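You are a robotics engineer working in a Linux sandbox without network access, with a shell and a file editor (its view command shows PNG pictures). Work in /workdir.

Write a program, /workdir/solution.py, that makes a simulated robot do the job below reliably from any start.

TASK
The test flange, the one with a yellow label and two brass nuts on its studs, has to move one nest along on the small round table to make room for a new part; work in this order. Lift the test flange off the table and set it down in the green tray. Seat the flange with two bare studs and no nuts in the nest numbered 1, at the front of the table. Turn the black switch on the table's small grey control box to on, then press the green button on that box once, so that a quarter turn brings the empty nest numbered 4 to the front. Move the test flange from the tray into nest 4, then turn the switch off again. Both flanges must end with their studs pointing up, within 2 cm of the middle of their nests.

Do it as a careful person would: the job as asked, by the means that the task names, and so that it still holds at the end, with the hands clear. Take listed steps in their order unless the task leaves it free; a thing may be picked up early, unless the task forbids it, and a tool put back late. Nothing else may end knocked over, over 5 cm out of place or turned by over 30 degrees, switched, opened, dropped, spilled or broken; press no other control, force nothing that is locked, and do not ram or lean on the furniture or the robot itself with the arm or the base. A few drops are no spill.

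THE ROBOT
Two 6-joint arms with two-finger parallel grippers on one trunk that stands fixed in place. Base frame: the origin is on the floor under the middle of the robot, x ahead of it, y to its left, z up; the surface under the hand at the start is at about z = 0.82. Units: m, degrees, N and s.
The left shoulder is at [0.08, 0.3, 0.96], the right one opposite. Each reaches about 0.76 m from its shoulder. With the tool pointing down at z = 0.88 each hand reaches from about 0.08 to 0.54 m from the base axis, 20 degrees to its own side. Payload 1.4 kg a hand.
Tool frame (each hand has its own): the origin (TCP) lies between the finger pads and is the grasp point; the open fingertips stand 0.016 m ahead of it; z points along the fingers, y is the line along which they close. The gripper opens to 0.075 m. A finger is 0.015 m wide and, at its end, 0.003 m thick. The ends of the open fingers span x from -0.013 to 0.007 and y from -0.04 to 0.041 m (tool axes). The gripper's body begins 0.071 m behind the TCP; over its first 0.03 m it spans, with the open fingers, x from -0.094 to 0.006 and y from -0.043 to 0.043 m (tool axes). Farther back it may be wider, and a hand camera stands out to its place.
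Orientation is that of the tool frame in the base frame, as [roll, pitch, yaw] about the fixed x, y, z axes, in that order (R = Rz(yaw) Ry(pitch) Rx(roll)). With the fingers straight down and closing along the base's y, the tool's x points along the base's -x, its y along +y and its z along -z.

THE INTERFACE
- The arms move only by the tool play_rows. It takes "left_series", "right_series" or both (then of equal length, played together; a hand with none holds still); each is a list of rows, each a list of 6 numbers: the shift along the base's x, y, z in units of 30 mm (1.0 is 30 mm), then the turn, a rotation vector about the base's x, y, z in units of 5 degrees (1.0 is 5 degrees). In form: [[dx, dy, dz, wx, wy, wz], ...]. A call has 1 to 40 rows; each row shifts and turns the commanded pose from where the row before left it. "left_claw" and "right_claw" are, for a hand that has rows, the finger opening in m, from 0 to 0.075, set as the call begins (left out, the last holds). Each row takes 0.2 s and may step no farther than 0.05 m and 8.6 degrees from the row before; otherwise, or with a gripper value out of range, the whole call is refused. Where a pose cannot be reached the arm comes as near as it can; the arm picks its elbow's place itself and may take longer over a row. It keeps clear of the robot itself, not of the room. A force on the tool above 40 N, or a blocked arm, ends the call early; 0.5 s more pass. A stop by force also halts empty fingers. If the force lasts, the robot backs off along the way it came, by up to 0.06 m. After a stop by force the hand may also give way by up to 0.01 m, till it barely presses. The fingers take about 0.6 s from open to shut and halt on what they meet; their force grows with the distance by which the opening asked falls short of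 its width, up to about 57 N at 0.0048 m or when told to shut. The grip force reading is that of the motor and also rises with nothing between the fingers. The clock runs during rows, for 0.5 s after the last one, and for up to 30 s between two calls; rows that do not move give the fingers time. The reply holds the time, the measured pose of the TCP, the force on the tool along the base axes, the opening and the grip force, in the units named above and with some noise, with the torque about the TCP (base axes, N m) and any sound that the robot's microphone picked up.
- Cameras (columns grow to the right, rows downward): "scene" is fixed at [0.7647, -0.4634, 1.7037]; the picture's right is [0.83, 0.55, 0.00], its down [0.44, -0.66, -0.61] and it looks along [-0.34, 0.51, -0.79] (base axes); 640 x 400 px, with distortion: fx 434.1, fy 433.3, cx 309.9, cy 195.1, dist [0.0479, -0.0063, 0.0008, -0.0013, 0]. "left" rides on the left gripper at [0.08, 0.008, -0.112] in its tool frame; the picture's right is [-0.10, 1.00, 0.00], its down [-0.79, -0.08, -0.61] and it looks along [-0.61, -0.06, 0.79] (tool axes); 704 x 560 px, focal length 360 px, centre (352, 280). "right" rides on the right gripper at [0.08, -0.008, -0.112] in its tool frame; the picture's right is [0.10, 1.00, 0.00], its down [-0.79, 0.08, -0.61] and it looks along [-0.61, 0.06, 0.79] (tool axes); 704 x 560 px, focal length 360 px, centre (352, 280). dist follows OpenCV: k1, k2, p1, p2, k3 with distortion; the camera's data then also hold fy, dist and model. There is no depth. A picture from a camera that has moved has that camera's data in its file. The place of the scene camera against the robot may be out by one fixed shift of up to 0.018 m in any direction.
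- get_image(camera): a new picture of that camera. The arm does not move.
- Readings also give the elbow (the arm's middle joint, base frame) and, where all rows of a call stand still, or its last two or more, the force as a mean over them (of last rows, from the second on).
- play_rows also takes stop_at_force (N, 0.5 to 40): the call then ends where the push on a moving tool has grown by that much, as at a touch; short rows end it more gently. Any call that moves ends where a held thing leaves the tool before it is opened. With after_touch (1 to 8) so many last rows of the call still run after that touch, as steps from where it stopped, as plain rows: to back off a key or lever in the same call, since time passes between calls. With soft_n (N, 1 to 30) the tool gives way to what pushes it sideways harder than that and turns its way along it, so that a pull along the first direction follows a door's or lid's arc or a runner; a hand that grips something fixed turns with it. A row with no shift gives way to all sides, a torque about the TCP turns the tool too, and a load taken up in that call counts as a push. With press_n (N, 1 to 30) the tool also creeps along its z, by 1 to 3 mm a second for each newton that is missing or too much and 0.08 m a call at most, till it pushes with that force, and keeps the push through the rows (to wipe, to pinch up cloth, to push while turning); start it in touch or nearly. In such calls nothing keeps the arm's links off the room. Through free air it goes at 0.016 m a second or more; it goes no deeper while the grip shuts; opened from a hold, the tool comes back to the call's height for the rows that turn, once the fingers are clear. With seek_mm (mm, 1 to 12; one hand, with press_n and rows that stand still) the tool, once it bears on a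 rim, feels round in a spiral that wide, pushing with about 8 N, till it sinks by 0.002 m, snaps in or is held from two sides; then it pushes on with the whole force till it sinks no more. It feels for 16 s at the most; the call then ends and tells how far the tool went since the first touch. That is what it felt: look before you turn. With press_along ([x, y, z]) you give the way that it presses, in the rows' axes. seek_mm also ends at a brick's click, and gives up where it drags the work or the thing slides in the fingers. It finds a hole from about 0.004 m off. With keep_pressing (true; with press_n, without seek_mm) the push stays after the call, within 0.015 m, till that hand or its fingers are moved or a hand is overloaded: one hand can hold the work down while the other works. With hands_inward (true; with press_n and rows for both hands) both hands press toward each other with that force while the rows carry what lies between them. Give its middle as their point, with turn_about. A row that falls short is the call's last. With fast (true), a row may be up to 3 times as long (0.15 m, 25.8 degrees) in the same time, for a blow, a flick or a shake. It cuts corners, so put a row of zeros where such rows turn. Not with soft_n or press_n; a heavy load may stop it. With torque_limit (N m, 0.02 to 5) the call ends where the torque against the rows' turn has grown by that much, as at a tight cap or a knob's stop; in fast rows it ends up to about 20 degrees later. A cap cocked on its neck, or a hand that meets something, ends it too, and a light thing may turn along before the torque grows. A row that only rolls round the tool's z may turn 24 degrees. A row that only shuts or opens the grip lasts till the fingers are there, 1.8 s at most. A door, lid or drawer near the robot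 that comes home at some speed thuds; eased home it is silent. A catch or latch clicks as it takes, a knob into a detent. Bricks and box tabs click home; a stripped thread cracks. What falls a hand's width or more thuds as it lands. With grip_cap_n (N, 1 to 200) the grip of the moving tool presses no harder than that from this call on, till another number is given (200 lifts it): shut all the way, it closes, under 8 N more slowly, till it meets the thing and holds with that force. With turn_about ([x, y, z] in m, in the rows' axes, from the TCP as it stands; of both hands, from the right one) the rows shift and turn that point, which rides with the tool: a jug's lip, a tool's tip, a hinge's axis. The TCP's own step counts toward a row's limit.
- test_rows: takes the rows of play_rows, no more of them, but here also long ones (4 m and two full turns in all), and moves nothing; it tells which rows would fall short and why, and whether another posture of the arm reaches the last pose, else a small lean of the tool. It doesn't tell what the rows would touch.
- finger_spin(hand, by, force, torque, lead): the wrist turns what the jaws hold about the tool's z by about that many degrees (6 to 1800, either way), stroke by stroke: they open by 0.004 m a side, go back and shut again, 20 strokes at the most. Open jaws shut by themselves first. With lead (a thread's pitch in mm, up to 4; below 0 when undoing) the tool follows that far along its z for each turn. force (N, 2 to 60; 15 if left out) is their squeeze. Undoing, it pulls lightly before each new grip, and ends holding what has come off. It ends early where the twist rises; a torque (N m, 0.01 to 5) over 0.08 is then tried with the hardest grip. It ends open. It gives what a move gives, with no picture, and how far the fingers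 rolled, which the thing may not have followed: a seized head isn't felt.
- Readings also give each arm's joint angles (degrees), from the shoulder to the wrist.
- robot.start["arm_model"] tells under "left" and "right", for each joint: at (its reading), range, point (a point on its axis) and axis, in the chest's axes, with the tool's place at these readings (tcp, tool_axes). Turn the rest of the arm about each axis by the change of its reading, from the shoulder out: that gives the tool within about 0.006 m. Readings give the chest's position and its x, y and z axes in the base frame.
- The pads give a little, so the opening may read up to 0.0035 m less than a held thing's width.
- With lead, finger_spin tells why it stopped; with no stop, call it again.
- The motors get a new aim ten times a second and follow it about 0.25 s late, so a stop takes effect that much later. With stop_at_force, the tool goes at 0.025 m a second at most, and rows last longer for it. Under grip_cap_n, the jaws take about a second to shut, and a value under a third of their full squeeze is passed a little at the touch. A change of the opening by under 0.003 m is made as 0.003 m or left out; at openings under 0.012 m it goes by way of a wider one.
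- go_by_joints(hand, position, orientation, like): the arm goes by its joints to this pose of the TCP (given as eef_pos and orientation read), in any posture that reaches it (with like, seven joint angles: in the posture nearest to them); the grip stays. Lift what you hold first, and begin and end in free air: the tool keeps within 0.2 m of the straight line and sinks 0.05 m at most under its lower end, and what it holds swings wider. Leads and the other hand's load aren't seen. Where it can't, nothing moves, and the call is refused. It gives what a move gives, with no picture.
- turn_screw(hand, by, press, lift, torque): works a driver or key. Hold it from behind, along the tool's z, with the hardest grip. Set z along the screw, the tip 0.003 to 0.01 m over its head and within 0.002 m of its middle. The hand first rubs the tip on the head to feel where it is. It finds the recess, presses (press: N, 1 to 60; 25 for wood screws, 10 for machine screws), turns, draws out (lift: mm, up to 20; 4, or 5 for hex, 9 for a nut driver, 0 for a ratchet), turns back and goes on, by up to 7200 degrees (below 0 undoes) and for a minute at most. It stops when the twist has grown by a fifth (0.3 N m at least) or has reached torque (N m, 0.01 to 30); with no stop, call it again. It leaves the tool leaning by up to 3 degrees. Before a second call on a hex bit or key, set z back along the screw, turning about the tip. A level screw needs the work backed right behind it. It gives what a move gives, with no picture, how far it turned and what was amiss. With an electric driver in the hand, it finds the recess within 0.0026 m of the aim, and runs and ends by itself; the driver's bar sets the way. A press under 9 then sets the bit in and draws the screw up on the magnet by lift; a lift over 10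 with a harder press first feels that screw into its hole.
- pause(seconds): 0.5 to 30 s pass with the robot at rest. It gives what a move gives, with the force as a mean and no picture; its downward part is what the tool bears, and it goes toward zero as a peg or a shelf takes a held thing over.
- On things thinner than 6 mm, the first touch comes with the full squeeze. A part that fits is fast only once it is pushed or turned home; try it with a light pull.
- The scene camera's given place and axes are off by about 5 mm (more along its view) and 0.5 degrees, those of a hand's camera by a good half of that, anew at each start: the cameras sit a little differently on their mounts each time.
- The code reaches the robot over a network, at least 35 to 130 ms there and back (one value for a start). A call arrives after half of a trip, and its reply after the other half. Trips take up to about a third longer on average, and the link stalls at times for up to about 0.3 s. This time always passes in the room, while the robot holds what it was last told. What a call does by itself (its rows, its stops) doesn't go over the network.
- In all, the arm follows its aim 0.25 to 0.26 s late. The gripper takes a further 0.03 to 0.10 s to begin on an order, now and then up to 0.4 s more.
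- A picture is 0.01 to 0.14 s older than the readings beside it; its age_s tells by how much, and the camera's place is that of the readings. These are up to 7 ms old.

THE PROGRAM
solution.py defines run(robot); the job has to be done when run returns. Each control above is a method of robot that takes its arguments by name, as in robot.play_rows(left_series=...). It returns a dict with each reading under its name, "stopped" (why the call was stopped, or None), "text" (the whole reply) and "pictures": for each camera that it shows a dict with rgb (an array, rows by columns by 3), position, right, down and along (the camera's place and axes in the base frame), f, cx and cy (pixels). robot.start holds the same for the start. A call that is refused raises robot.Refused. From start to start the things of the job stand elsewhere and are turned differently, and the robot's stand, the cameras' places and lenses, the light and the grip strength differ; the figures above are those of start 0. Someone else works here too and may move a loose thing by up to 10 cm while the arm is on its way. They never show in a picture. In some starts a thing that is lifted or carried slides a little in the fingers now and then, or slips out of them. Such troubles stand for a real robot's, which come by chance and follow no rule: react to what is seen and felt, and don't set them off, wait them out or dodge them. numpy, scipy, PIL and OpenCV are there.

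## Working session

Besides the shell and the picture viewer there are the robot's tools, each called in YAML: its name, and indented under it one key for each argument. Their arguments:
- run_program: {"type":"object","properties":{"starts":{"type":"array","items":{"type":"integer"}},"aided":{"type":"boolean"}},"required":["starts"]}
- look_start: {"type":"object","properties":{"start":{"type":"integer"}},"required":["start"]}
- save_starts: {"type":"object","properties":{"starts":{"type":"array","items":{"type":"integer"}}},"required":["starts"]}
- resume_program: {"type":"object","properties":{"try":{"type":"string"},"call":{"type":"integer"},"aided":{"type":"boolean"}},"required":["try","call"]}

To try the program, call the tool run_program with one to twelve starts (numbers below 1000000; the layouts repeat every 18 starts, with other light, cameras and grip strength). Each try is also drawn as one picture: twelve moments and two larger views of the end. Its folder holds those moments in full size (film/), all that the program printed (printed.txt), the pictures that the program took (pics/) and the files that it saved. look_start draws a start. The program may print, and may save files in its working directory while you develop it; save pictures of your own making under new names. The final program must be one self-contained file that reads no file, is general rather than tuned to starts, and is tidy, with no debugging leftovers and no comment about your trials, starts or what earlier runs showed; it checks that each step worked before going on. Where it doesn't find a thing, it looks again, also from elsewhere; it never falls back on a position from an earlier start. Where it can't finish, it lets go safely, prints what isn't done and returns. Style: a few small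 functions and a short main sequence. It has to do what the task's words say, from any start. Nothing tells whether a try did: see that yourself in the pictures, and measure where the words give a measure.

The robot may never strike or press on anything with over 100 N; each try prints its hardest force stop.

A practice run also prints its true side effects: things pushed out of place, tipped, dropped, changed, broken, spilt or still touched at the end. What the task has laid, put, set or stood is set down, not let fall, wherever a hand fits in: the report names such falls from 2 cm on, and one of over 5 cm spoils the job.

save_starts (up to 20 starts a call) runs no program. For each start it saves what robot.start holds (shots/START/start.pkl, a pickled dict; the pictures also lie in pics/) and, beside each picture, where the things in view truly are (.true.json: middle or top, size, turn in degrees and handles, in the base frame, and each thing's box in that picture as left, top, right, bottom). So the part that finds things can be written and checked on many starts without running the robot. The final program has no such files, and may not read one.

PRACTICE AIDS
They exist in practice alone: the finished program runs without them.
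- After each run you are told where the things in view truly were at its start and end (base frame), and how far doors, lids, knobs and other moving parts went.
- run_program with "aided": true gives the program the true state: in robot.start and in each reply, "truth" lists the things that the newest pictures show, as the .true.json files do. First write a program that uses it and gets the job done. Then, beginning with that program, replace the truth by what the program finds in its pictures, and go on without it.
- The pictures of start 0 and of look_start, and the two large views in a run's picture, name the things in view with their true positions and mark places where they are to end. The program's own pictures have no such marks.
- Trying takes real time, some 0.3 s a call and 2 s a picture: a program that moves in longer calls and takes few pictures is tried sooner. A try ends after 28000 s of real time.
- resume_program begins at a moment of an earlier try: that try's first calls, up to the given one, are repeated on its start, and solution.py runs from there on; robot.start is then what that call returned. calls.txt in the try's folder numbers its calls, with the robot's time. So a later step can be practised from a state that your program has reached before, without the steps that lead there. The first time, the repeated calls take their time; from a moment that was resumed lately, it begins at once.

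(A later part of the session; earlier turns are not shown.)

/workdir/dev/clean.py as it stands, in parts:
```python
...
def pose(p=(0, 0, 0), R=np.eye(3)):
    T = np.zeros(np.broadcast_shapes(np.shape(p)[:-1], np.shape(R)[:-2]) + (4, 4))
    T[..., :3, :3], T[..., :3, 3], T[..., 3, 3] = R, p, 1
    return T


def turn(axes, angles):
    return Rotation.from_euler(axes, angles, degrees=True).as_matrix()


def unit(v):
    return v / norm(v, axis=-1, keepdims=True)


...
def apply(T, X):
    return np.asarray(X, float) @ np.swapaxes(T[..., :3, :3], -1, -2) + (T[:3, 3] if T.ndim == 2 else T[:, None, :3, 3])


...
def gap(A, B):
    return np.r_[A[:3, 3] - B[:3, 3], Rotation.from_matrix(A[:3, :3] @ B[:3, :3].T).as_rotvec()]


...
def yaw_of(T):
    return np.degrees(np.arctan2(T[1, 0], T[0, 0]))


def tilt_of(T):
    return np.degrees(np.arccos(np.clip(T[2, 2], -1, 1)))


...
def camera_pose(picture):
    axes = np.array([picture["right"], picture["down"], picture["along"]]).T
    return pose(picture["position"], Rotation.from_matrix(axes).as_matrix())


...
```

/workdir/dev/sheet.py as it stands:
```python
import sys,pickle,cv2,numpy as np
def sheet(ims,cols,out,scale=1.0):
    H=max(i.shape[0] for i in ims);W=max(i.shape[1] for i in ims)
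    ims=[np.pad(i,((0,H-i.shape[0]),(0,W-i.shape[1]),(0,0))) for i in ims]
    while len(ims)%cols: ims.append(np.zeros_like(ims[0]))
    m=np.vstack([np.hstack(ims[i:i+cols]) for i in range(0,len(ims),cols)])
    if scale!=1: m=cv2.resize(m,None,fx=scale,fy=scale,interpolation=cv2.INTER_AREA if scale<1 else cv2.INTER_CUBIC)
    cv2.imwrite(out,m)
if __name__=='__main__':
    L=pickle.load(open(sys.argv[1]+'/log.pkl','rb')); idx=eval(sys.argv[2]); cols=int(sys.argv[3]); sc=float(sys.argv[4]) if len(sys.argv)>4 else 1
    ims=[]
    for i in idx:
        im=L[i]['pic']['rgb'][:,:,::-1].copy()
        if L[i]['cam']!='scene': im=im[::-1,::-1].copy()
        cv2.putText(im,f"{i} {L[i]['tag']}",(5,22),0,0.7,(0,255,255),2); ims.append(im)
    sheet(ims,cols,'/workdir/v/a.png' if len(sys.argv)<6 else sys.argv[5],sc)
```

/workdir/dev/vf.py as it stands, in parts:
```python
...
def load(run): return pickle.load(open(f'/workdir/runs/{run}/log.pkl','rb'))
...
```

View /workdir/runs/008_start5/film.png

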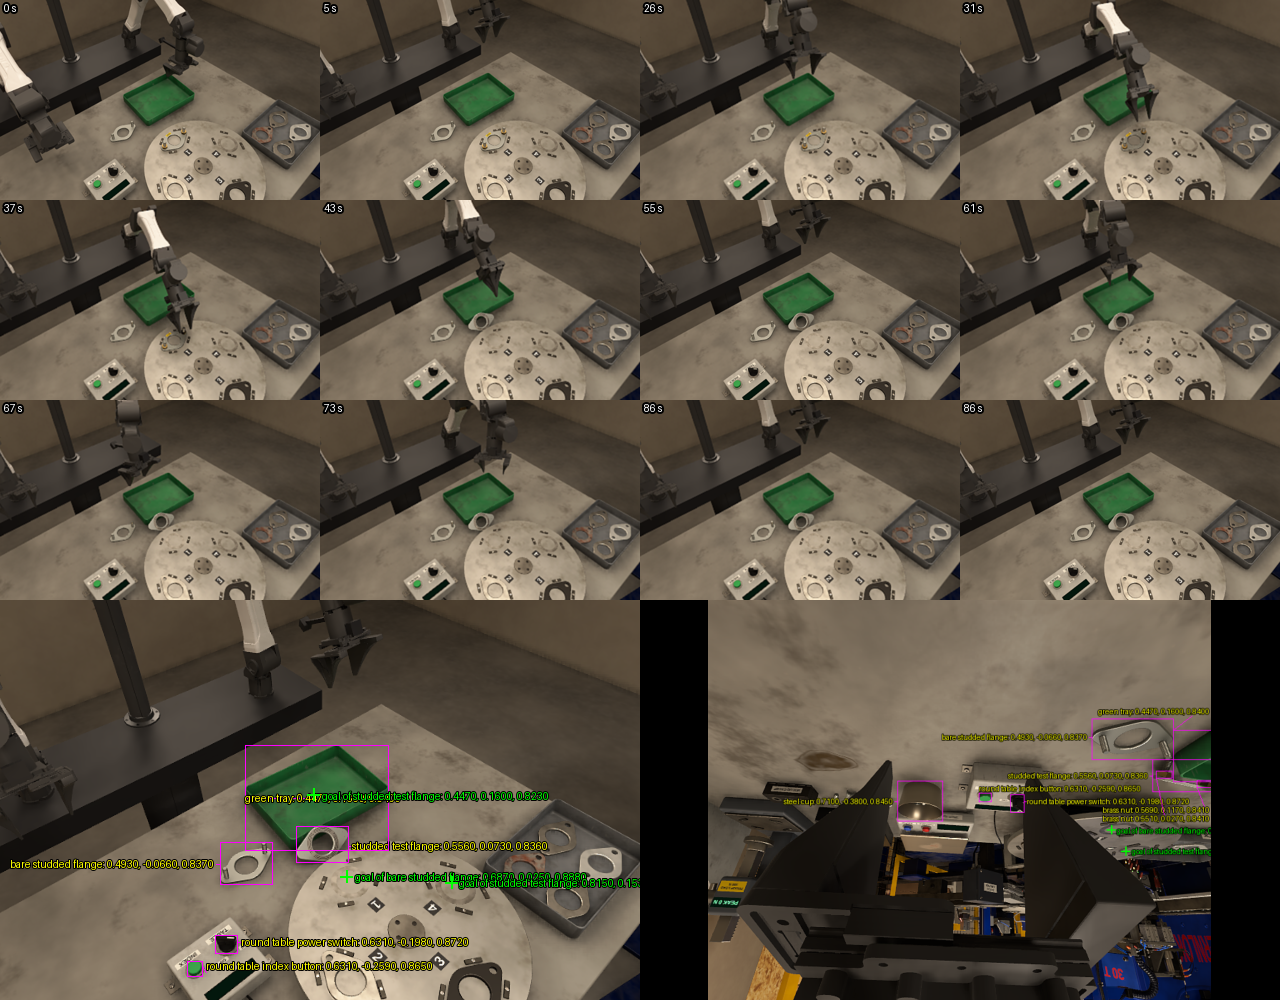

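```bash
cd /workdir; python3 - <<'EOF'
import pickle
L,F=pickle.load(open('runs/008_start5/log.pkl','rb'))
for i in (19,20,21,22):
    n,kw,r,who=L[i]; print('=====',i,n,who); print({k:(len(v) if k.endswith('series') else v) for k,v in kw.items()}); print(r['text']); print(r['stopped'])
    if i==21:
        import numpy as np; print(np.round(kw['left_series'],2))
for i in (25,27,29,31):
    for t in L[i][2]['truth']:
        if 'test' in t['name'] or 'nut' in t['name']: print(i,t)
EOF
cat runs/008_start5/calls.txt | sed -n 15,32p
python3 - <<'EOF'
from PIL import Image
ims=[Image.open(f'/workdir/runs/008_start5/pics/{n}_left.png').rotate(180) for n in ('036','039','042','045')]
W=Image.new('RGB',(1408,1120))
for i,im in enumerate(ims): W.paste(im,((i%2)*704,(i//2)*560))
W.save('/workdir/v/a.png')
EOF
```

```text
===== 19 play_rows fingers<take_stud<pick_up
{'left_series': 3, 'left_claw': 0.0}
time_s: 38.1
left_eef_pos: [0.6842, 0.0698, 0.9143]
left_orientation: [176.7, 54.2, 159.9]
left_ft_force: [-1.3, 1.2, 0.6]
left_mean force: [-0.62, 0.29, 0.71]
left_wrist_torque: [0.04, 0.01, -0.03]
left_opening: 0.0083
left_finger_force: 54.1
left_joint angles: [21.2, 58.2, 0.0, 47.5, 20.1, 94.2, 0.7]
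left_elbow: [0.288, 0.2111, 1.0992]
right_eef_pos: [0.3366, -0.3278, 1.022]
right_orientation: [-178.1, 27.2, -177.2]
right_ft_force: [1.2, 0.7, 1.2]
right_mean force: [2.03, 0.33, 1.4]
right_wrist_torque: [-0.05, -0.04, -0.05]
right_opening: 0.075
right_finger_force: 0.0
right_joint angles: [-5.7, -13.6, 0.0, 108.4, 58.0, 88.0, -7.6]
right_elbow: [0.018, -0.296, 1.2172]
left joints allow a turn about the tool's z of: [120.0, -120.0]
chest position: [-0.0002, 0.0002, 0.9599]
chest axes: [[1.0, 0.0, 0.0], [0.0, 1.0, 0.0], [0.0, 0.0, 1.0]]
None
===== 20 play_rows move<pick_up<transfer
{'left_series': 7}
time_s: 40.1
left_eef_pos: [0.6809, 0.0714, 0.945]
left_orientation: [176.7, 52.9, 159.9]
left_ft_force: [-1.1, 0.4, -4.2]
left_wrist_torque: [0.09, -0.1, -0.04]
left_opening: 0.0083
left_finger_force: 53.9
left_joint angles: [21.2, 59.0, 0.0, 38.1, 29.9, 94.2, 0.7]
left_elbow: [0.29, 0.2108, 1.0962]
right_eef_pos: [0.3365, -0.3278, 1.0219]
right_orientation: [-178.1, 27.2, -177.2]
right_ft_force: [2.4, -0.4, 1.4]
right_wrist_torque: [-0.03, -0.01, -0.06]
right_opening: 0.075
right_finger_force: 0.0
right_joint angles: [-5.7, -13.6, 0.0, 108.4, 58.0, 88.0, -7.6]
right_elbow: [0.018, -0.296, 1.2172]
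left joints allow a turn about the tool's z of: [120.0, -110.0]
chest position: [-0.0002, 0.0002, 0.9599]
chest axes: [[1.0, 0.0, 0.0], [0.0, 1.0, 0.0], [0.0, 0.0, 1.0]]
None
===== 21 play_rows move<travel<carry
{'left_series': 14}
time_s: 42.6
left_eef_pos: [0.5868, 0.1234, 0.9767]
left_orientation: [177.1, 58.3, 162.5]
left_ft_force: [0.6, 0.4, -1.0]
left_wrist_torque: [-0.02, -0.01, -0.01]
left_opening: 0.0
left_finger_force: 42.2
left_joint angles: [19.9, 24.6, 0.0, 92.9, 4.2, 95.0, 1.3]
left_elbow: [0.1819, 0.2561, 1.2]
right_eef_pos: [0.3369, -0.3278, 1.022]
right_orientation: [-178.0, 27.1, -177.2]
right_ft_force: [-0.7, 0.0, -0.9]
right_wrist_torque: [0.02, -0.02, -0.01]
right_opening: 0.075
right_finger_force: 0.0
right_joint angles: [-5.7, -13.6, 0.0, 108.4, 58.0, 88.1, -7.6]
right_elbow: [0.018, -0.296, 1.2172]
left joints allow a turn about the tool's z of: [120.0, -110.0]
chest position: [-0.0002, 0.0002, 0.9599]
chest axes: [[1.0, 0.0, 0.0], [0.0, 1.0, 0.0], [0.0, 0.0, 1.0]]
stopped in row 6 (left hand): the held thing left the tool; the commanded pose is now the measured one
stopped in row 6 (left hand): the held thing left the tool; the commanded pose is now the measured one
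[[ 0.    0.    0.    0.    0.    0.  ]
 [-0.72  0.41 -0.04  0.01  0.01  0.12]
 [-0.72  0.41 -0.04  0.01  0.01  0.12]
 [-0.72  0.41 -0.04  0.01  0.01  0.12]
 [-0.72  0.41 -0.04  0.01  0.01  0.12]
 [-0.72  0.41 -0.04  0.01  0.01  0.12]
 [-0.72  0.41 -0.04  0.01  0.01  0.12]
 [-0.72  0.41 -0.04  0.01  0.01  0.12]
 [-0.72  0.41 -0.04  0.01  0.01  0.12]
 [-0.72  0.41 -0.04  0.01  0.01  0.12]
 [-0.72  0.41 -0.04  0.01  0.01  0.12]
 [-0.72  0.41 -0.04  0.01  0.01  0.12]
 [ 0.   -0.   -0.34  0.    0.   -0.  ]
 [ 0.    0.    0.    0.    0.    0.  ]]
===== 22 go_by_joints recover<move<travel
{'hand': 'left', 'position': [np.float64(0.5868695217696738), np.float64(0.12337496063938602), np.float64(0.9916800400584149)], 'orientation': [np.float64(177.10001974465882), np.float64(58.29993265838685), np.float64(162.49994471955662)], 'like': [19.9, 24.6, 0.0, 92.9, 4.2, 95.0, 1.3]}
time_s: 43.4
left_eef_pos: [0.5862, 0.1235, 0.9818]
left_orientation: [177.0, 57.6, 162.4]
left_ft_force: [-0.1, -0.5, -2.7]
left_wrist_torque: [-0.01, -0.11, 0.04]
left_opening: 0.0
left_finger_force: 42.1
left_joint angles: [19.9, 24.5, 0.0, 91.2, 6.8, 95.0, 1.3]
left_elbow: [0.1819, 0.2561, 1.2]
right_eef_pos: [0.3369, -0.3278, 1.022]
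right_orientation: [-178.0, 27.1, -177.2]
right_ft_force: [0.0, 0.4, 0.1]
right_wrist_torque: [-0.01, 0.02, -0.01]
right_opening: 0.075
right_finger_force: 0.0
right_joint angles: [-5.7, -13.6, 0.0, 108.4, 58.0, 88.0, -7.6]
right_elbow: [0.018, -0.296, 1.2172]
chest position: [-0.0002, 0.0002, 0.9599]
chest axes: [[1.0, 0.0, 0.0], [0.0, 1.0, 0.0], [0.0, 0.0, 1.0]]
None
25 {'name': 'studded test flange', 'centre': [0.556, 0.073, 0.836], 'size': [0.118, 0.071, 0.034], 'yaw': -101.0, 'tilt': 138, 'foot_top_z': [0.799, 0.872]}
25 {'name': 'brass nut', 'centre': [0.569, 0.117, 0.841], 'size': [0.02, 0.017, 0.008], 'yaw': -101.0, 'tilt': 138, 'foot_top_z': [0.832, 0.849]}
25 {'name': 'brass nut', 'centre': [0.551, 0.027, 0.841], 'size': [0.02, 0.017, 0.008], 'yaw': -101.0, 'tilt': 138, 'foot_top_z': [0.832, 0.849]}
27 {'name': 'studded test flange', 'centre': [0.556, 0.073, 0.836], 'size': [0.118, 0.071, 0.034], 'yaw': -101.0, 'tilt': 138, 'foot_top_z': [0.799, 0.872]}
27 {'name': 'brass nut', 'centre': [0.569, 0.117, 0.841], 'size': [0.02, 0.017, 0.008], 'yaw': -101.0, 'tilt': 138, 'foot_top_z': [0.832, 0.849]}
27 {'name': 'brass nut', 'centre': [0.551, 0.027, 0.841], 'size': [0.02, 0.017, 0.008], 'yaw': -101.0, 'tilt': 138, 'foot_top_z': [0.832, 0.849]}
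29 {'name': 'studded test flange', 'centre': [0.556, 0.073, 0.836], 'size': [0.118, 0.071, 0.034], 'yaw': -101.0, 'tilt': 138, 'foot_top_z': [0.799, 0.872]}
29 {'name': 'brass nut', 'centre': [0.569, 0.117, 0.841], 'size': [0.02, 0.017, 0.008], 'yaw': -101.0, 'tilt': 138, 'foot_top_z': [0.832, 0.849]}
29 {'name': 'brass nut', 'centre': [0.551, 0.027, 0.841], 'size': [0.02, 0.017, 0.008], 'yaw': -101.0, 'tilt': 138, 'foot_top_z': [0.832, 0.849]}
31 {'name': 'studded test flange', 'centre': [0.556, 0.073, 0.836], 'size': [0.118, 0.071, 0.034], 'yaw': -101.0, 'tilt': 138, 'foot_top_z': [0.799, 0.872]}
31 {'name': 'brass nut', 'centre': [0.551, 0.027, 0.841], 'size': [0.02, 0.017, 0.008], 'yaw': -101.0, 'tilt': 138, 'foot_top_z': [0.832, 0.849]}
31 {'name': 'brass nut', 'centre': [0.569, 0.117, 0.841], 'size': [0.02, 0.017, 0.008], 'yaw': -101.0, 'tilt': 138, 'foot_top_z': [0.832, 0.849]}
15 32.3 s play_rows
16 34.7 s play_rows
17 35.9 s play_rows
18 36.7 s play_rows
19 38.1 s play_rows
20 40.1 s play_rows
21 42.6 s play_rows
22 43.4 s go_by_joints
23 45.4 s play_rows
24 46.9 s play_rows
25 47.0 s get_image
26 54.6 s play_rows
27 54.7 s get_image
28 60.9 s play_rows
29 61.0 s get_image
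30 66.5 s play_rows
31 66.6 s get_image
32 73.0 s play_rows
```

View /workdir/v/a.png

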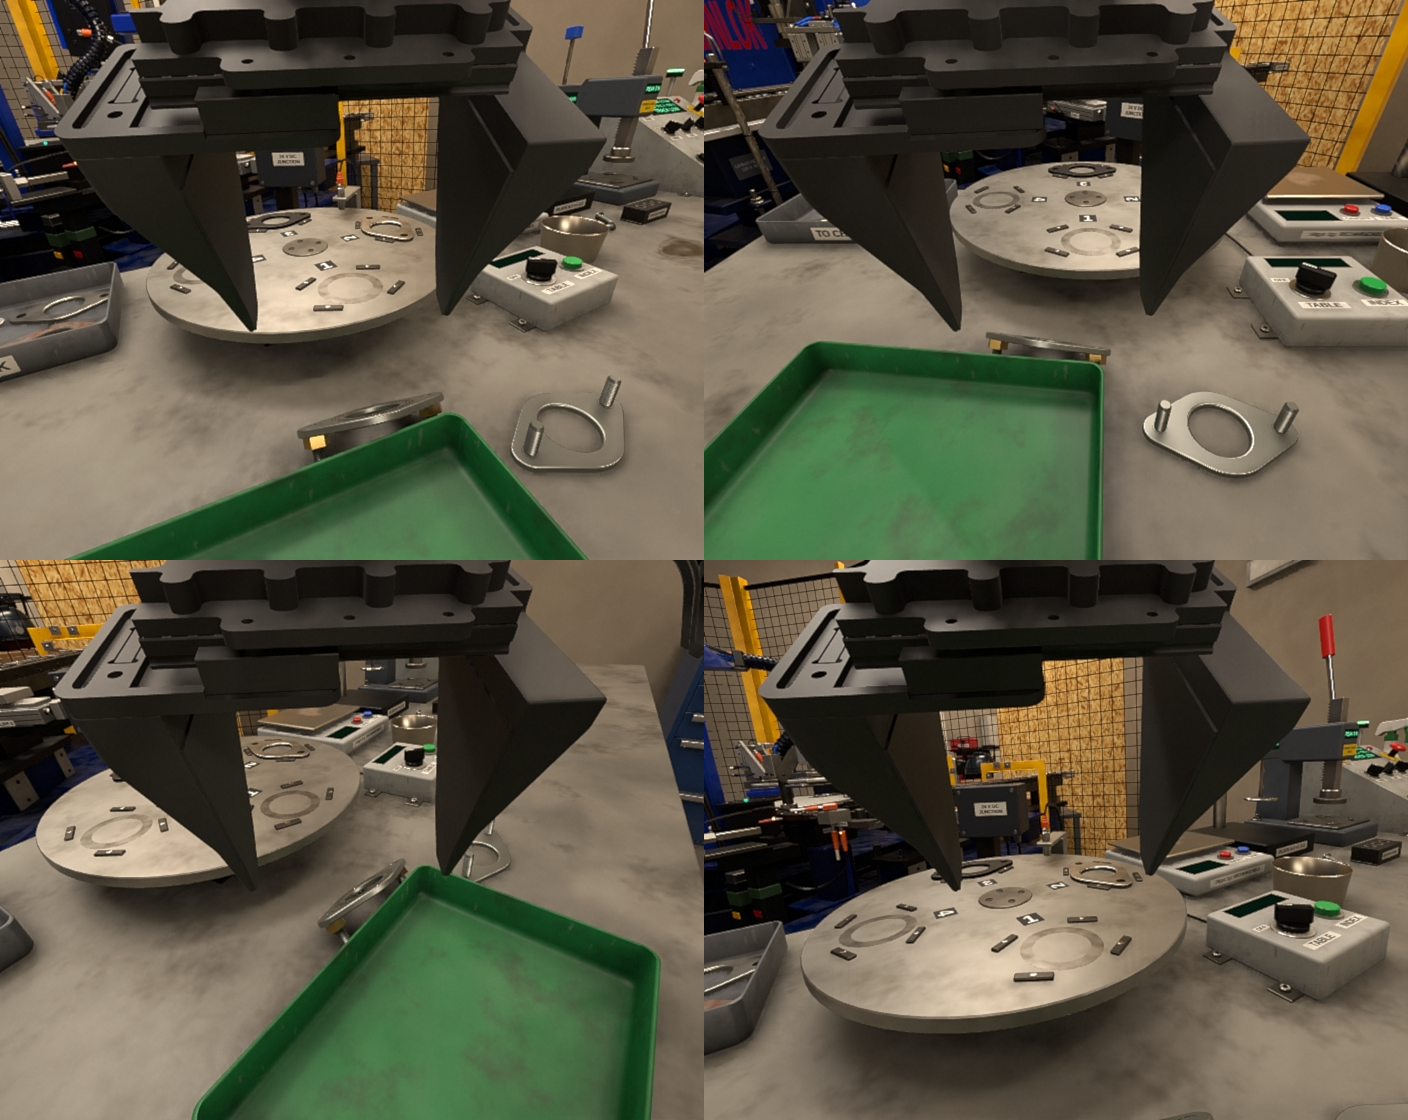

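```bash
cd /workdir/dev; python3 - <<'EOF'
exec(open('clean.py').read()); exec(open('devlib.py').read())
L,F=pickle.load(open('../runs/008_start17/log.pkl','rb'))
print([l for l in L[112][2]['text'].split('\n') if not l.startswith(('left_','right_','chest'))], L[112][2]['stopped'])
L,F=pickle.load(open('../runs/008_start5/log.pkl','rb'))
print(L[10][2].keys())
for i,(n,kw,r,who) in enumerate(L):
    if isinstance(r,dict) and 'left' in r.get('pictures',{}):
        rr=r if 'left_eef_pos' in r else L[i-1][2]
        read=pose(rr['left_eef_pos'],turn('xyz',rr['left_orientation'])); M=inv(read)@camera_pose(r['pictures']['left'])
        if i==0: M0=M
        g=gap(M,M0); print(i,np.round(rr['left_orientation']),(g[:3]*1000).round(1),np.degrees(g[3:]).round(2),r['pictures']['left'].get('age_s'))
EOF
grep -v '^$' ../runs/008_start0/printed.txt | cut -c1-170 | sed -n '/pick_up/,$p' | awk '/ r t=.*pick_up/{f=1} f' | head -70
```

```text
['time_s: 200.8', "right hand out of reach, approached as far as the arm can: row 1 (row 1: the arm can't take that pose from this posture; short by 0.0 m and 3.0 degrees)", "right joints allow a turn about the tool's z of: [150.0, -80.0]"] None
dict_keys(['stopped', 'text', 'taken', 'truth', 'pictures'])
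0 [180.   0. 180.] [0. 0. 0.] [0. 0. 0.] 0.036
5 [-180.   30.  160.] [-0.8 -0.4 -0.9] [-0.04 -0.02  0.06] 0.049
10 [176.  53. 153.] [-1.3 -0.4 -1.2] [ 0.04 -0.11  0.06] 0.03
12 [176.  54. 153.] [-1.3 -0.4 -1.4] [ 0.04 -0.03  0.06] 0.017
14 [176.  54. 153.] [-1.2 -0.5 -1.3] [ 0.04 -0.04  0.06] 0.025
25 [177.  58. 162.] [-1.2 -0.2 -1.3] [ 0.09 -0.05  0.04] 0.038
29 [178.  23. 155.] [-0.3 -0.5 -1. ] [-0.06 -0.09  0.06] 0.05
31 [ 178.   18. -176.] [-0.1  0.1 -0.6] [0.01 0.   0.06] 0.032
33 [178.  16. 125.] [-0.9 -1.3 -0.4] [-0.01 -0.03  0.04] 0.034
35 [177.  38. 153.] [-0.7 -0.5 -0.8] [ 0.08 -0.04  0.07] 0.037
#30 r t=59 move<travel<pick_up to=[ 397 -210  904] h=15 l=34 err=[0.5 0.5 4.5] [ 0.1 -0.3 -0.1] op=40.0   
#31 picture right look_for<pick_up<transfer
     bare@31 span=15 [ 394.3 -162.9  821.8] yaw 90.3 tilt [0.8 0.3] moved=[-1.  1.  2.] q=[0.79 0.79 0.79] shown=1.00
#32 r t=61 move<travel<pick_up to=[ 395 -209  891] h=22 l=33 err=[0.2 1.9 3.9] [-0.3 -0.2 -0.2] op=40.0   
#33 r t=62 move<descend<pick_up to=[ 395 -209  857] h=22 l=33 err=[0.6 1.4 4.9] [-0.3 -0.3 -0.3] op=40.0   
#34 r t=63 settle<descend<pick_up to=[ 395 -209  851] h=22 l=33 err=[ 0.  -0.4  0.8] [0.3 0.3 0. ] op=40.0   
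#35 r t=65 fingers<take_stud<pick_up to=[ 395 -209  851] h=22 l=33 err=[ 0.3 -0.5  0.4] [ 0.2  0.1 -0.1] op=8.5   
#36 r t=67 move<pick_up<transfer to=[ 395 -209  960] h=22 l=33 err=[-1.4  0.4 -6.3] [-0.1  0.9  0. ] op=8.5   
#37 r t=70 move<travel<carry to=[591 -71 953] h=22 l=34 err=[1.3 0.4 3.6] [ 0.2 -0.3  0.2] op=8.5   
#38 l t=74 move<travel<hanging to=[ 519  119 1000] h=-63 l=32 err=[-0.5  3.7  3.5] [ 0.4 -0.4  0.3] op=75.1   
#39 picture left hanging<seat_in_nest<transfer
     table_model@39 span=12 [716.9 -21.1 889.1] yaw -0.1 tilt [0.1 0.1] moved=[-1.  3.  1.] q=[0.58] shown=0.86
     errors left [-1.  -0.1 -1.2 -0.5 -2.4 -1.2] [ 3.6 -0.3 -0.1] [-0.3 -0.4 -0. ]
     bare@39 span=18 [598.3 -30.3 925. ] yaw 88.7 tilt [-0.9  0.5] moved=[ 7. -7. -2.] q=[0.65 0.64 0.64] shown=1.00
#40 r t=76 move<travel<carry to=[585 -64 949] h=24 l=34 err=[ 1.1 -1.6 -5.4] [-0.4  0.6 -0.4] op=8.5   
#41 r t=77 move<seat_in_nest<transfer to=[585 -64 931] h=24 l=34 err=[ 0.1 -1.8 -9. ] [-0.6  1.  -0.3] op=8.5   
#42 r t=78 settle<seat_in_nest<transfer to=[585 -64 931] h=24 l=34 err=[ 0.4 -0.3 -2.4] [-0.1  0.1 -0.3] op=8.5   
#43 r t=79 move<ease_down<seat_in_nest to=[585 -64 919] h=24 l=34 err=[1.9 0.2 0.4] [ 0.  -0.2 -0.3] op=8.5   
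#44 r t=82 move<ease_down<seat_in_nest to=[585 -64 907] h=24 l=34 err=[ 3.8  0.9 10.2] [ 0.7 -1.2 -0. ] op=8.5   
#45 r t=83 move<ease_down<seat_in_nest to=[585 -64 917] h=24 l=34 err=[-0.2 -0.9  0.4] [ 0.2 -0.1 -0. ] op=8.5   
#46 r t=86 fingers<let_go<transfer to=[585 -64 917] h=24 l=34 err=[-0.2 -1.9  0.7] [ 0.3 -0.  -0. ] op=40.3   
#47 r t=87 move<let_go<transfer to=[572 -70 987] h=24 l=34 err=[1.8 0.3 3. ] [ 0.4 -0.7 -0.1] op=40.3   
#48 picture right look_for<transfer<<module>
     table_model@48 span=12 [716.8 -24.1 886.4] yaw 0.1 tilt [-0.3  0.1] moved=[-2. -0. -2.] q=[0.63] shown=0.85
     errors right [ 0.4  1.  -1.3  1.9  2.1 -0.9] [-4.1  1.2  0.3] [ 0.1  0.3 -0. ]
     bare@48 span=15 [581.5 -19.4 889.7] yaw 94.4 tilt [ 2.4 -1.2] moved=[-9.  5.  2.] q=[0.67 0.67 0.67] shown=1.00
#49 l t=92 move<travel<park to=[ 330  330 1020] h=-0 l=25 err=[3.6 0.5 2.1] [-0.  -0.4 -0.5] op=75.1   
#50 r t=93 move<travel<pick_up to=[575 -71 973] h=28 l=33 err=[-1.9  4.1  8. ] [ 0.4 -1.   0.2] op=40.3   
#51 picture right look_for<pick_up<transfer
     table_model@51 span=12 [719.  -27.1 887.9] yaw -0.2 tilt [-0.2 -0.1] moved=[ 1. -3. -0.] q=[0.64] shown=0.78
     errors right [ 0.5  0.9 -1.4  2.1  2.2 -0.8] [-4.8  2.1  1.5] [ 0.   0.3 -0.1]
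     bare@51 span=15 [582.4 -19.4 889.6] yaw 94.4 tilt [ 2.2 -1.6] moved=[ 1. -0. -0.] q=[0.68 0.68 0.67] shown=1.00
#52 r t=95 move<travel<pick_up to=[584 -67 957] h=28 l=33 err=[-4.5  1.3  0.8] [-0.3  0.6  0. ] op=40.3   
#53 r t=96 move<descend<pick_up to=[587 -66 923] h=28 l=33 err=[-2.2  0.8 -9.6] [-0.6  1.4 -0. ] op=40.3   
#54 r t=97 settle<descend<pick_up to=[587 -66 917] h=28 l=33 err=[0.8 1.2 0.5] [ 0.  -0.2 -0.1] op=40.3   
#55 r t=98 fingers<take_stud<pick_up to=[587 -66 917] h=28 l=33 err=[0.9 1.  0.4] [ 0.1 -0.2 -0.2] op=8.3   
#56 r t=100 move<pick_up<transfer to=[584 -67 962] h=28 l=33 err=[-0.5  1.3  3.4] [ 0.2 -0.5  0.1] op=8.3   
#57 r t=101 move<travel<carry to=[591 -69 952] h=24 l=34 err=[ -1.2  -2.2 -14.3] [-0.6  1.6 -0.1] op=8.3   
#58 l t=105 move<travel<hanging to=[ 519  119 1000] h=-63 l=32 err=[-0.8  5.1  4.3] [ 0.4 -0.4  0.7] op=75.1   
#59 picture left hanging<seat_in_nest<transfer
     table_model@59 span=12 [718.1 -23.6 888.1] yaw -0.2 tilt [0.1 0. ] moved=[-0.  0.  0.] q=[0.59] shown=0.88
     errors left [-1.  -0.1 -1.2 -0.4 -2.4 -1.2] [ 3.3 -0.4  0.4] [-0.4 -0.3 -0. ]
     bare@59 span=18 [591.1 -32.3 906.5] yaw 90.1 tilt [2.7 1.2] moved=[ 3. -6. -2.] q=[0.59 0.59 0.59] shown=1.00
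#60 r t=107 move<travel<carry to=[588 -64 949] h=24 l=35 err=[-0.7 -0.8 -9.7] [-0.5  1.2  0.2] op=8.3   
#61 r t=108 move<seat_in_nest<transfer to=[588 -64 931] h=24 l=35 err=[-0.2 -0.9 -8.7] [-0.3  1.   0.1] op=8.5   
#62 r t=109 settle<seat_in_nest<transfer to=[588 -64 931] h=24 l=35 err=[-0.7  0.5 -3.4] [-0.2  0.3  0.1] op=8.5   
#63 r t=110 move<ease_down<seat_in_nest to=[588 -64 919] h=24 l=35 err=[1.1 1.5 1.4] [ 0.2 -0.3  0.1] op=8.5   
#64 r t=113 move<ease_down<seat_in_nest to=[588 -64 907] h=24 l=35 err=[ 3.8  1.9 10.1] [ 1.  -0.9  0.1] op=8.5   
#65 r t=114 move<ease_down<seat_in_nest to=[588 -64 917] h=24 l=35 err=[1.3 0.9 0.2] [ 0.7 -0.3 -0.1] op=8.5   
#66 r t=116 fingers<let_go<transfer to=[588 -64 917] h=24 l=35 err=[1.6 0.5 0.3] [ 0.8 -0.3 -0.1] op=40.3   
#67 r t=118 move<let_go<transfer to=[582 -66 987] h=24 l=35 err=[-0.2  0.1  3. ] [ 0.5 -0.3 -0.2] op=40.3   
#68 picture right look_for<transfer<<module>
     table_model@68 span=12 [717.5 -22.  888.3] yaw -0.2 tilt [-0.2  0. ] moved=[-1.  2.  0.] q=[0.65] shown=0.85
     errors right [ 0.5  0.9 -1.5  2.3  2.2 -0.8] [-4.8  0.7  2.1] [ 0.   0.4 -0.1]
     bare@68 span=15 [584.3 -19.  890. ] yaw 95.0 tilt [ 2.  -1.1] moved=[-7.  4.  2.] q=[0.68 0.68 0.68] shown=1.00
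#69 l t=122 move<travel<park to=[ 330  330 1020] h=-0 l=25 err=[4.  1.4 2.4] [-0.3 -0.3 -0.3] op=75.1   
#70 r t=123 move<travel<pick_up to=[578 -70 973] h=28 l=33 err=[-1.6  4.3  4.3] [ 0.3 -0.5 -0. ] op=40.3   
#71 picture right look_for<pick_up<transfer
     table_model@71 span=12 [719.5 -26.  887.8] yaw -0.1 tilt [-0. -0.] moved=[ 1. -2. -0.] q=[0.63] shown=0.78
     errors right [ 0.5  0.9 -1.6  2.4  2.2 -0.8] [-4.8  2.2  2.6] [-0.   0.3 -0.1]
     bare@71 span=15 [584.7 -19.2 889.3] yaw 95.3 tilt [ 3.1 -1.4] moved=[ 0. -0. -1.] q=[0.68 0.68 0.68] shown=1.00
#72 r t=125 move<travel<pick_up to=[582 -69 957] h=28 l=32 err=[-1.8  1.7  5.7] [-0.1 -0.6 -0.2] op=40.3   
#73 r t=127 move<descend<pick_up to=[590 -66 923] h=28 l=32 err=[-0.6  2.1  9.2] [-0.  -1.  -0.3] op=40.3   
#74 r t=127 settle<descend<pick_up to=[590 -66 917] h=28 l=32 err=[-0.2  1.   0.1] [0.  0.5 0.1] op=40.3   
#75 r t=129 fingers<take_stud<pick_up to=[590 -66 917] h=28 l=32 err=[-0.7  1.1 -1.8] [0.2 0.7 0.4] op=8.3   
#76 r t=131 move<pick_up<transfer to=[579 -71 962] h=28 l=32 err=[ -0.9   1.8 -14.9] [-0.5  1.5  0.1] op=8.3   
#77 r t=132 move<travel<carry to=[590 -69 950] h=23 l=33 err=[ 0.1 -1.3 -7.1] [-0.4  0.8  0.4] op=8.3   
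#78 l t=135 move<travel<hanging to=[ 519  119 1000] h=-63 l=32 err=[-0.3  4.3  3.8] [ 0.3 -0.2  0.5] op=75.1   
#79 picture left hanging<seat_in_nest<transfer
     table_model@79 span=12 [718.3 -24.1 887.9] yaw -0.1 tilt [0.1 0.1] moved=[-0. -0. -0.] q=[0.61 0.61] shown=0.87
```

```bash
cd /workdir/dev; cat > w1.py <<'EOF'
exec(open('clean.py').read()); exec(open('devlib.py').read())
import glob
NAMES={'test':'studded test flange','bare':'bare studded flange'}
for d in sys.argv[1:]:
    L,F=pickle.load(open(d+'/log.pkl','rb'))
    n1=next(t['top'] for t in L[0][2]['truth']+L[3][2]['truth'] if t['name']=='round table nest one' and 'top' in t)
    table=None
    for f in F:
        if f[0]!='fit': continue
        _,idx,name,camT,free,guess,span,fits,shape=f
        if name=='table_model' and span[0]<.02: table=guess
        if name in NAMES and table is not None and span[0]<.02:
            who=L[idx][3]; tr=[t for t in L[idx][2]['truth'] if t['name']==NAMES[name]]
            if not tr: print(d[-7:],idx,who,'no truth'); continue
            off=np.r_[table[:2,3]-[n1[0]+.128,n1[1]],0]; c=np.array(tr[0]['centre'])+off
            if c[2]<.88: continue
            e=apply(fits[0][0],[0,0,.017])-c; g=apply(guess,[0,0,.017])-c
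            los=unit(c-camT[:3,3])
            print(d[-7:],idx,name,L[idx][1]['camera'],who[:22],'fit-true',(e*1000).round(1),'los',round(e@los*1000,1),'dist',round(norm(c-camT[:3,3])*1000),'guess-true',(g*1000).round(1),'q',round(fits[0][1],2),'yaw',round((yaw_of(fits[0][0])-tr[0]['yaw']+90)%180-90,1),'tilt',round(tilt_of(fits[0][0]),1),tr[0].get('tilt'),'rel',((c-off-n1)*1000).round())
EOF
python3 w1.py ../runs/008_start{0,17,3,8,12}
```

```text
_start0 10 test left look_for<pick_up<trans fit-true [ 1.2 -0.6 -1.1] los 1.7 dist 200 guess-true [ 1.2 -0.2  0.1] q 0.66 yaw -1.1 tilt 1.0 0 rel [-4. -1. 17.]
_start0 39 bare left hanging<seat_in_nest<t fit-true [ 3.7 -5.2 -2.1] los 6.5 dist 313 guess-true [-2.9  1.4 -0.1] q 0.65 yaw -1.3 tilt 1.0 1 rel [ 4. -1. 56.]
_start0 48 bare right look_for<transfer<<mod fit-true [-1.2  0.3 -0.4] los -0.3 dist 214 guess-true [ 6.9 -4.8 -2. ] q 0.67 yaw 0.4 tilt 2.7 3 rel [-7.  4. 19.]
_start0 51 bare right look_for<pick_up<trans fit-true [-0.3  0.1 -0.4] los 0.2 dist 208 guess-true [-1.2  0.3 -0.4] q 0.68 yaw 0.4 tilt 2.8 3 rel [-7.  4. 19.]
_start0 59 bare left hanging<seat_in_nest<t fit-true [ 1.5 -2.9 -1.5] los 3.6 dist 326 guess-true [-1.6  2.8  0.5] q 0.59 yaw 0.1 tilt 2.9 2 rel [ 0. -5. 37.]
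_start0 68 bare right look_for<transfer<<mod fit-true [-0.4  0.7 -0. ] los 0.1 dist 206 guess-true [ 6.5 -2.8 -2. ] q 0.68 yaw 0.0 tilt 2.3 3 rel [-5.  4. 19.]
_start0 71 bare right look_for<pick_up<trans fit-true [ 0.2  0.4 -0.8] los 0.8 dist 205 guess-true [-0.4  0.7 -0. ] q 0.68 yaw 0.3 tilt 3.4 3 rel [-5.  4. 19.]
_start0 79 bare left hanging<seat_in_nest<t fit-true [ 1.5 -4.2 -1.3] los 4.6 dist 321 guess-true [-0.6  1.8  1.6] q 0.63 yaw 0.2 tilt 1.2 1 rel [ 0. -3. 43.]
_start0 88 bare right look_for<transfer<<mod fit-true [-1.1  0.5 -0.5] los -0.1 dist 211 guess-true [ 4.9 -3.9 -2. ] q 0.68 yaw 0.2 tilt 3.1 3 rel [-6.  4. 19.]
_start0 110 bare left has_turned<index_table fit-true [-129.6  138.9   -1.9] los -179.2 dist 561 guess-true [-124.   133.9   -2. ] q 0.3 yaw 86.1 tilt 5.9 3 rel [ 124. -134.   19.]
_start0 121 test right hanging<seat_in_nest<t fit-true [0.7 1.6 0.5] los 1.4 dist 331 guess-true [-2.   0.8  4.5] q 0.68 yaw -0.4 tilt 0.2 1 rel [-3.  6. 56.]
_start0 131 test left look_for<transfer<<mod fit-true [ 0.7 -1.1 -0.8] los 1.5 dist 221 guess-true [1.3 2.  0. ] q 0.68 yaw -0.3 tilt 0.6 0 rel [-3.  0. 17.]
_start0 145 test scene check_flanges<<module> fit-true [ 0.1 -1.8 -0.2] los -0.7 dist 929 guess-true [ 3.  -0.1  0. ] q 0.51 yaw -0.3 tilt 0.6 0 rel [-3.  0. 17.]
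_start0 145 bare scene check_flanges<<module> fit-true [-0.3 -2.1 -2.5] los 1.6 dist 853 guess-true [ 4.1  6.  -2. ] q 0.57 yaw -3.7 tilt 1.3 3 rel [ 124. -134.   19.]
start17 10 test left look_for<pick_up<trans fit-true [ 1.3 -0.1  0.4] los 1.0 dist 169 guess-true [-0.5  0.6  0.9] q 0.64 yaw -0.1 tilt 0.3 0 rel [ 29. -37.  17.]
start17 42 bare left hanging<seat_in_nest<t fit-true [ 2.3  2.5 -3. ] los -0.1 dist 308 guess-true [-1.   2.5  7.3] q 0.48 yaw 3.2 tilt 6.7 2 rel [ 1. -4. 56.]
start17 56 bare right look_for<transfer<<mod fit-true [-0.6  0.7  0.4] los -0.2 dist 179 guess-true [3.2 3.1 0. ] q 0.71 yaw -0.9 tilt 0.2 0 rel [ 1.  0. 17.]
start17 77 bare left has_turned<index_table fit-true [-134.1  131.5    1.2] los -175.6 dist 542 guess-true [-127.   127.4    0. ] q 0.25 yaw -85.6 tilt 5.7 0 rel [ 127. -127.   17.]
start17 92 test right hanging<seat_in_nest<t fit-true [ 0.4  0.6 -0.1] los 0.7 dist 309 guess-true [-0.2 -0.7  3.2] q 0.59 yaw 0.0 tilt 0.8 1 rel [ 0.  2. 57.]
start17 102 test left look_for<transfer<<mod fit-true [0.6 0.6 0.3] los 0.0 dist 185 guess-true [1.7 2.7 0. ] q 0.72 yaw -0.5 tilt 0.4 0 rel [-1. -2. 17.]
start17 118 test scene check_flanges<<module> fit-true [ 2.  -0.4 -0.7] los -0.8 dist 857 guess-true [1.  2.4 0. ] q 0.51 yaw -1.7 tilt 1.5 0 rel [-1. -2. 17.]
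start17 118 bare scene check_flanges<<module> fit-true [ 0.1 -1.  -0.3] los -0.2 dist 729 guess-true [ 0.6 -1.   0. ] q 0.64 yaw 0.9 tilt 1.3 0 rel [ 127. -127.   17.]
_start3 10 test left look_for<pick_up<trans fit-true [ 0.2 -0.4  0.1] los 0.3 dist 183 guess-true [-0.2 -0.4  0.3] q 0.73 yaw 0.0 tilt 0.5 0 rel [ 26. -37.  17.]
_start3 19 test left look_for<transfer<<mod fit-true [ 39.9 -29.8   9.4] los 30.9 dist 236 guess-true [ 16.4 -14.6  -3. ] q 0.19 yaw 3.2 tilt 2.6 5 rel [ 16. -23.  20.]
_start3 23 test left look_for<pick_up<trans fit-true [ 0.6 -0.  -0.3] los 0.5 dist 188 guess-true [ 0.2  1.2 -2.7] q 0.71 yaw 0.3 tilt 4.5 5 rel [ 16. -23.  20.]
_start3 49 bare left hanging<seat_in_nest<t fit-true [ 0.2 -2.1 -1.3] los 2.2 dist 312 guess-true [3.9 1.6 6.1] q 0.65 yaw -0.3 tilt 0.6 1 rel [-2. -2. 52.]
_start3 61 bare right look_for<transfer<<mod fit-true [-1.8 -0.   0.7] los -1.6 dist 199 guess-true [ 0.8 -0.4  0. ] q 0.75 yaw -0.2 tilt 0.2 0 rel [ 2.  0. 17.]
_start3 84 bare left has_turned<index_table fit-true [-128.2  130.8   -0.4] los -170.5 dist 542 guess-true [-127.   125.8    0. ] q 0.25 yaw 89.6 tilt 4.4 0 rel [ 127. -126.   17.]
_start3 95 test right hanging<seat_in_nest<t fit-true [-0.4 -1.   0.8] los -1.2 dist 308 guess-true [-3.8  1.4  3. ] q 0.71 yaw 0.4 tilt 0.5 1 rel [ 0.  3. 51.]
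_start3 105 test left look_for<transfer<<mod fit-true [-0.8 -0.5 -0.1] los -0.3 dist 204 guess-true [2.1 0.5 0. ] q 0.74 yaw 0.2 tilt 0.6 0 rel [-3.  1. 17.]
_start3 125 test scene check_flanges<<module> fit-true [ 0.3 -1.5  0.3] los -1.0 dist 928 guess-true [ 3.  -1.2  0. ] q 0.5 yaw 0.2 tilt 0.3 0 rel [-3.  1. 17.]
_start3 125 bare scene check_flanges<<module> fit-true [ 1.1 -1.8 -0.2] los -0.7 dist 851 guess-true [ 1.2 -2.   0. ] q 0.65 yaw 0.2 tilt 2.3 0 rel [ 127. -126.   17.]
_start8 10 test left look_for<pick_up<trans fit-true [ 0.1  0.1 -0. ] los -0.0 dist 205 guess-true [ 0.4 -0.2  0.3] q 0.71 yaw -0.6 tilt 0.7 0 rel [ 28. -37.  17.]
_start8 44 bare left hanging<seat_in_nest<t fit-true [-0.1  2.   1.2] los -2.1 dist 313 guess-true [ 0.6 -0.1  6.8] q 0.67 yaw 0.0 tilt 0.9 1 rel [-1.  3. 53.]
_start8 54 bare right look_for<transfer<<mod fit-true [-0.1  0.8 -0.6] los 0.7 dist 208 guess-true [2.5 4.1 0. ] q 0.67 yaw -0.8 tilt 0.6 0 rel [-2. -3. 17.]
_start8 76 bare left has_turned<index_table fit-true [-135.8  133.2   -0. ] los -179.4 dist 559 guess-true [-131.   130.5    0. ] q 0.28 yaw 89.2 tilt 5.8 0 rel [ 131. -130.   17.]
_start8 87 test right hanging<seat_in_nest<t fit-true [0.6 0.2 0.5] los 0.3 dist 329 guess-true [0.5 0.8 2.9] q 0.64 yaw -1.1 tilt 2.7 2 rel [-3.  4. 52.]
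_start8 96 test left look_for<transfer<<mod fit-true [-1.   0.8  0.1] los -1.1 dist 212 guess-true [3.9 0.6 0. ] q 0.76 yaw -0.5 tilt 0.9 0 rel [-2.  2. 17.]
_start8 112 test scene check_flanges<<module> fit-true [ 1.2 -1.7  0.2] los -1.4 dist 916 guess-true [ 2.  -1.5  0. ] q 0.58 yaw -0.6 tilt 0.7 0 rel [-2.  2. 17.]
_start8 112 bare scene check_flanges<<module> fit-true [-0.3 -2.2 -0.2] los -0.7 dist 817 guess-true [-3.5  2.   0. ] q 0.67 yaw 0.1 tilt 1.5 0 rel [ 131. -130.   17.]
start12 10 test left look_for<pick_up<trans fit-true [ 0.4 -0.3  0.1] los 0.4 dist 186 guess-true [ 0.9 -0.1  0.6] q 0.68 yaw -0.4 tilt 0.4 0 rel [-2. -3. 17.]
start12 42 bare left hanging<seat_in_nest<t fit-true [-1.1  2.9  0.8] los -3.2 dist 312 guess-true [1.2 6.2 6.6] q 0.61 yaw 0.0 tilt 0.5 0 rel [-6. -7. 49.]
start12 56 bare right look_for<transfer<<mod fit-true [-0.8  1.1  0.7] los -0.1 dist 184 guess-true [0.9 3.8 0. ] q 0.75 yaw -0.7 tilt 0.3 0 rel [ 0. -2. 17.]
start12 83 bare left has_turned<index_table fit-true [-135.5  131.3    0.7] los -176.4 dist 545 guess-true [-129.   128.5    0. ] q 0.26 yaw 89.8 tilt 6.1 0 rel [ 129. -128.   17.]
start12 98 test right hanging<seat_in_nest<t fit-true [ 0.6  0.3 -0.5] los 0.7 dist 308 guess-true [-1.9  0.4  4.2] q 0.64 yaw 0.1 tilt 1.1 1 rel [ 4.  2. 53.]
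start12 109 test left look_for<transfer<<mod fit-true [0.3 0.1 0.3] los 0.0 dist 190 guess-true [3.4 1.4 0. ] q 0.72 yaw -0.4 tilt 0.9 0 rel [-2. -1. 17.]
start12 129 test scene check_flanges<<module> fit-true [ 0.5 -0.7 -0.1] los -0.3 dist 956 guess-true [2.  1.5 0. ] q 0.58 yaw -0.8 tilt 0.5 0 rel [-2. -1. 17.]
start12 129 bare scene check_flanges<<module> fit-true [ 0.5 -2.  -0.3] los -0.4 dist 889 guess-true [-1.5  0.   0. ] q 0.61 yaw -0.4 tilt 1.7 0 rel [ 129. -128.   17.]
```

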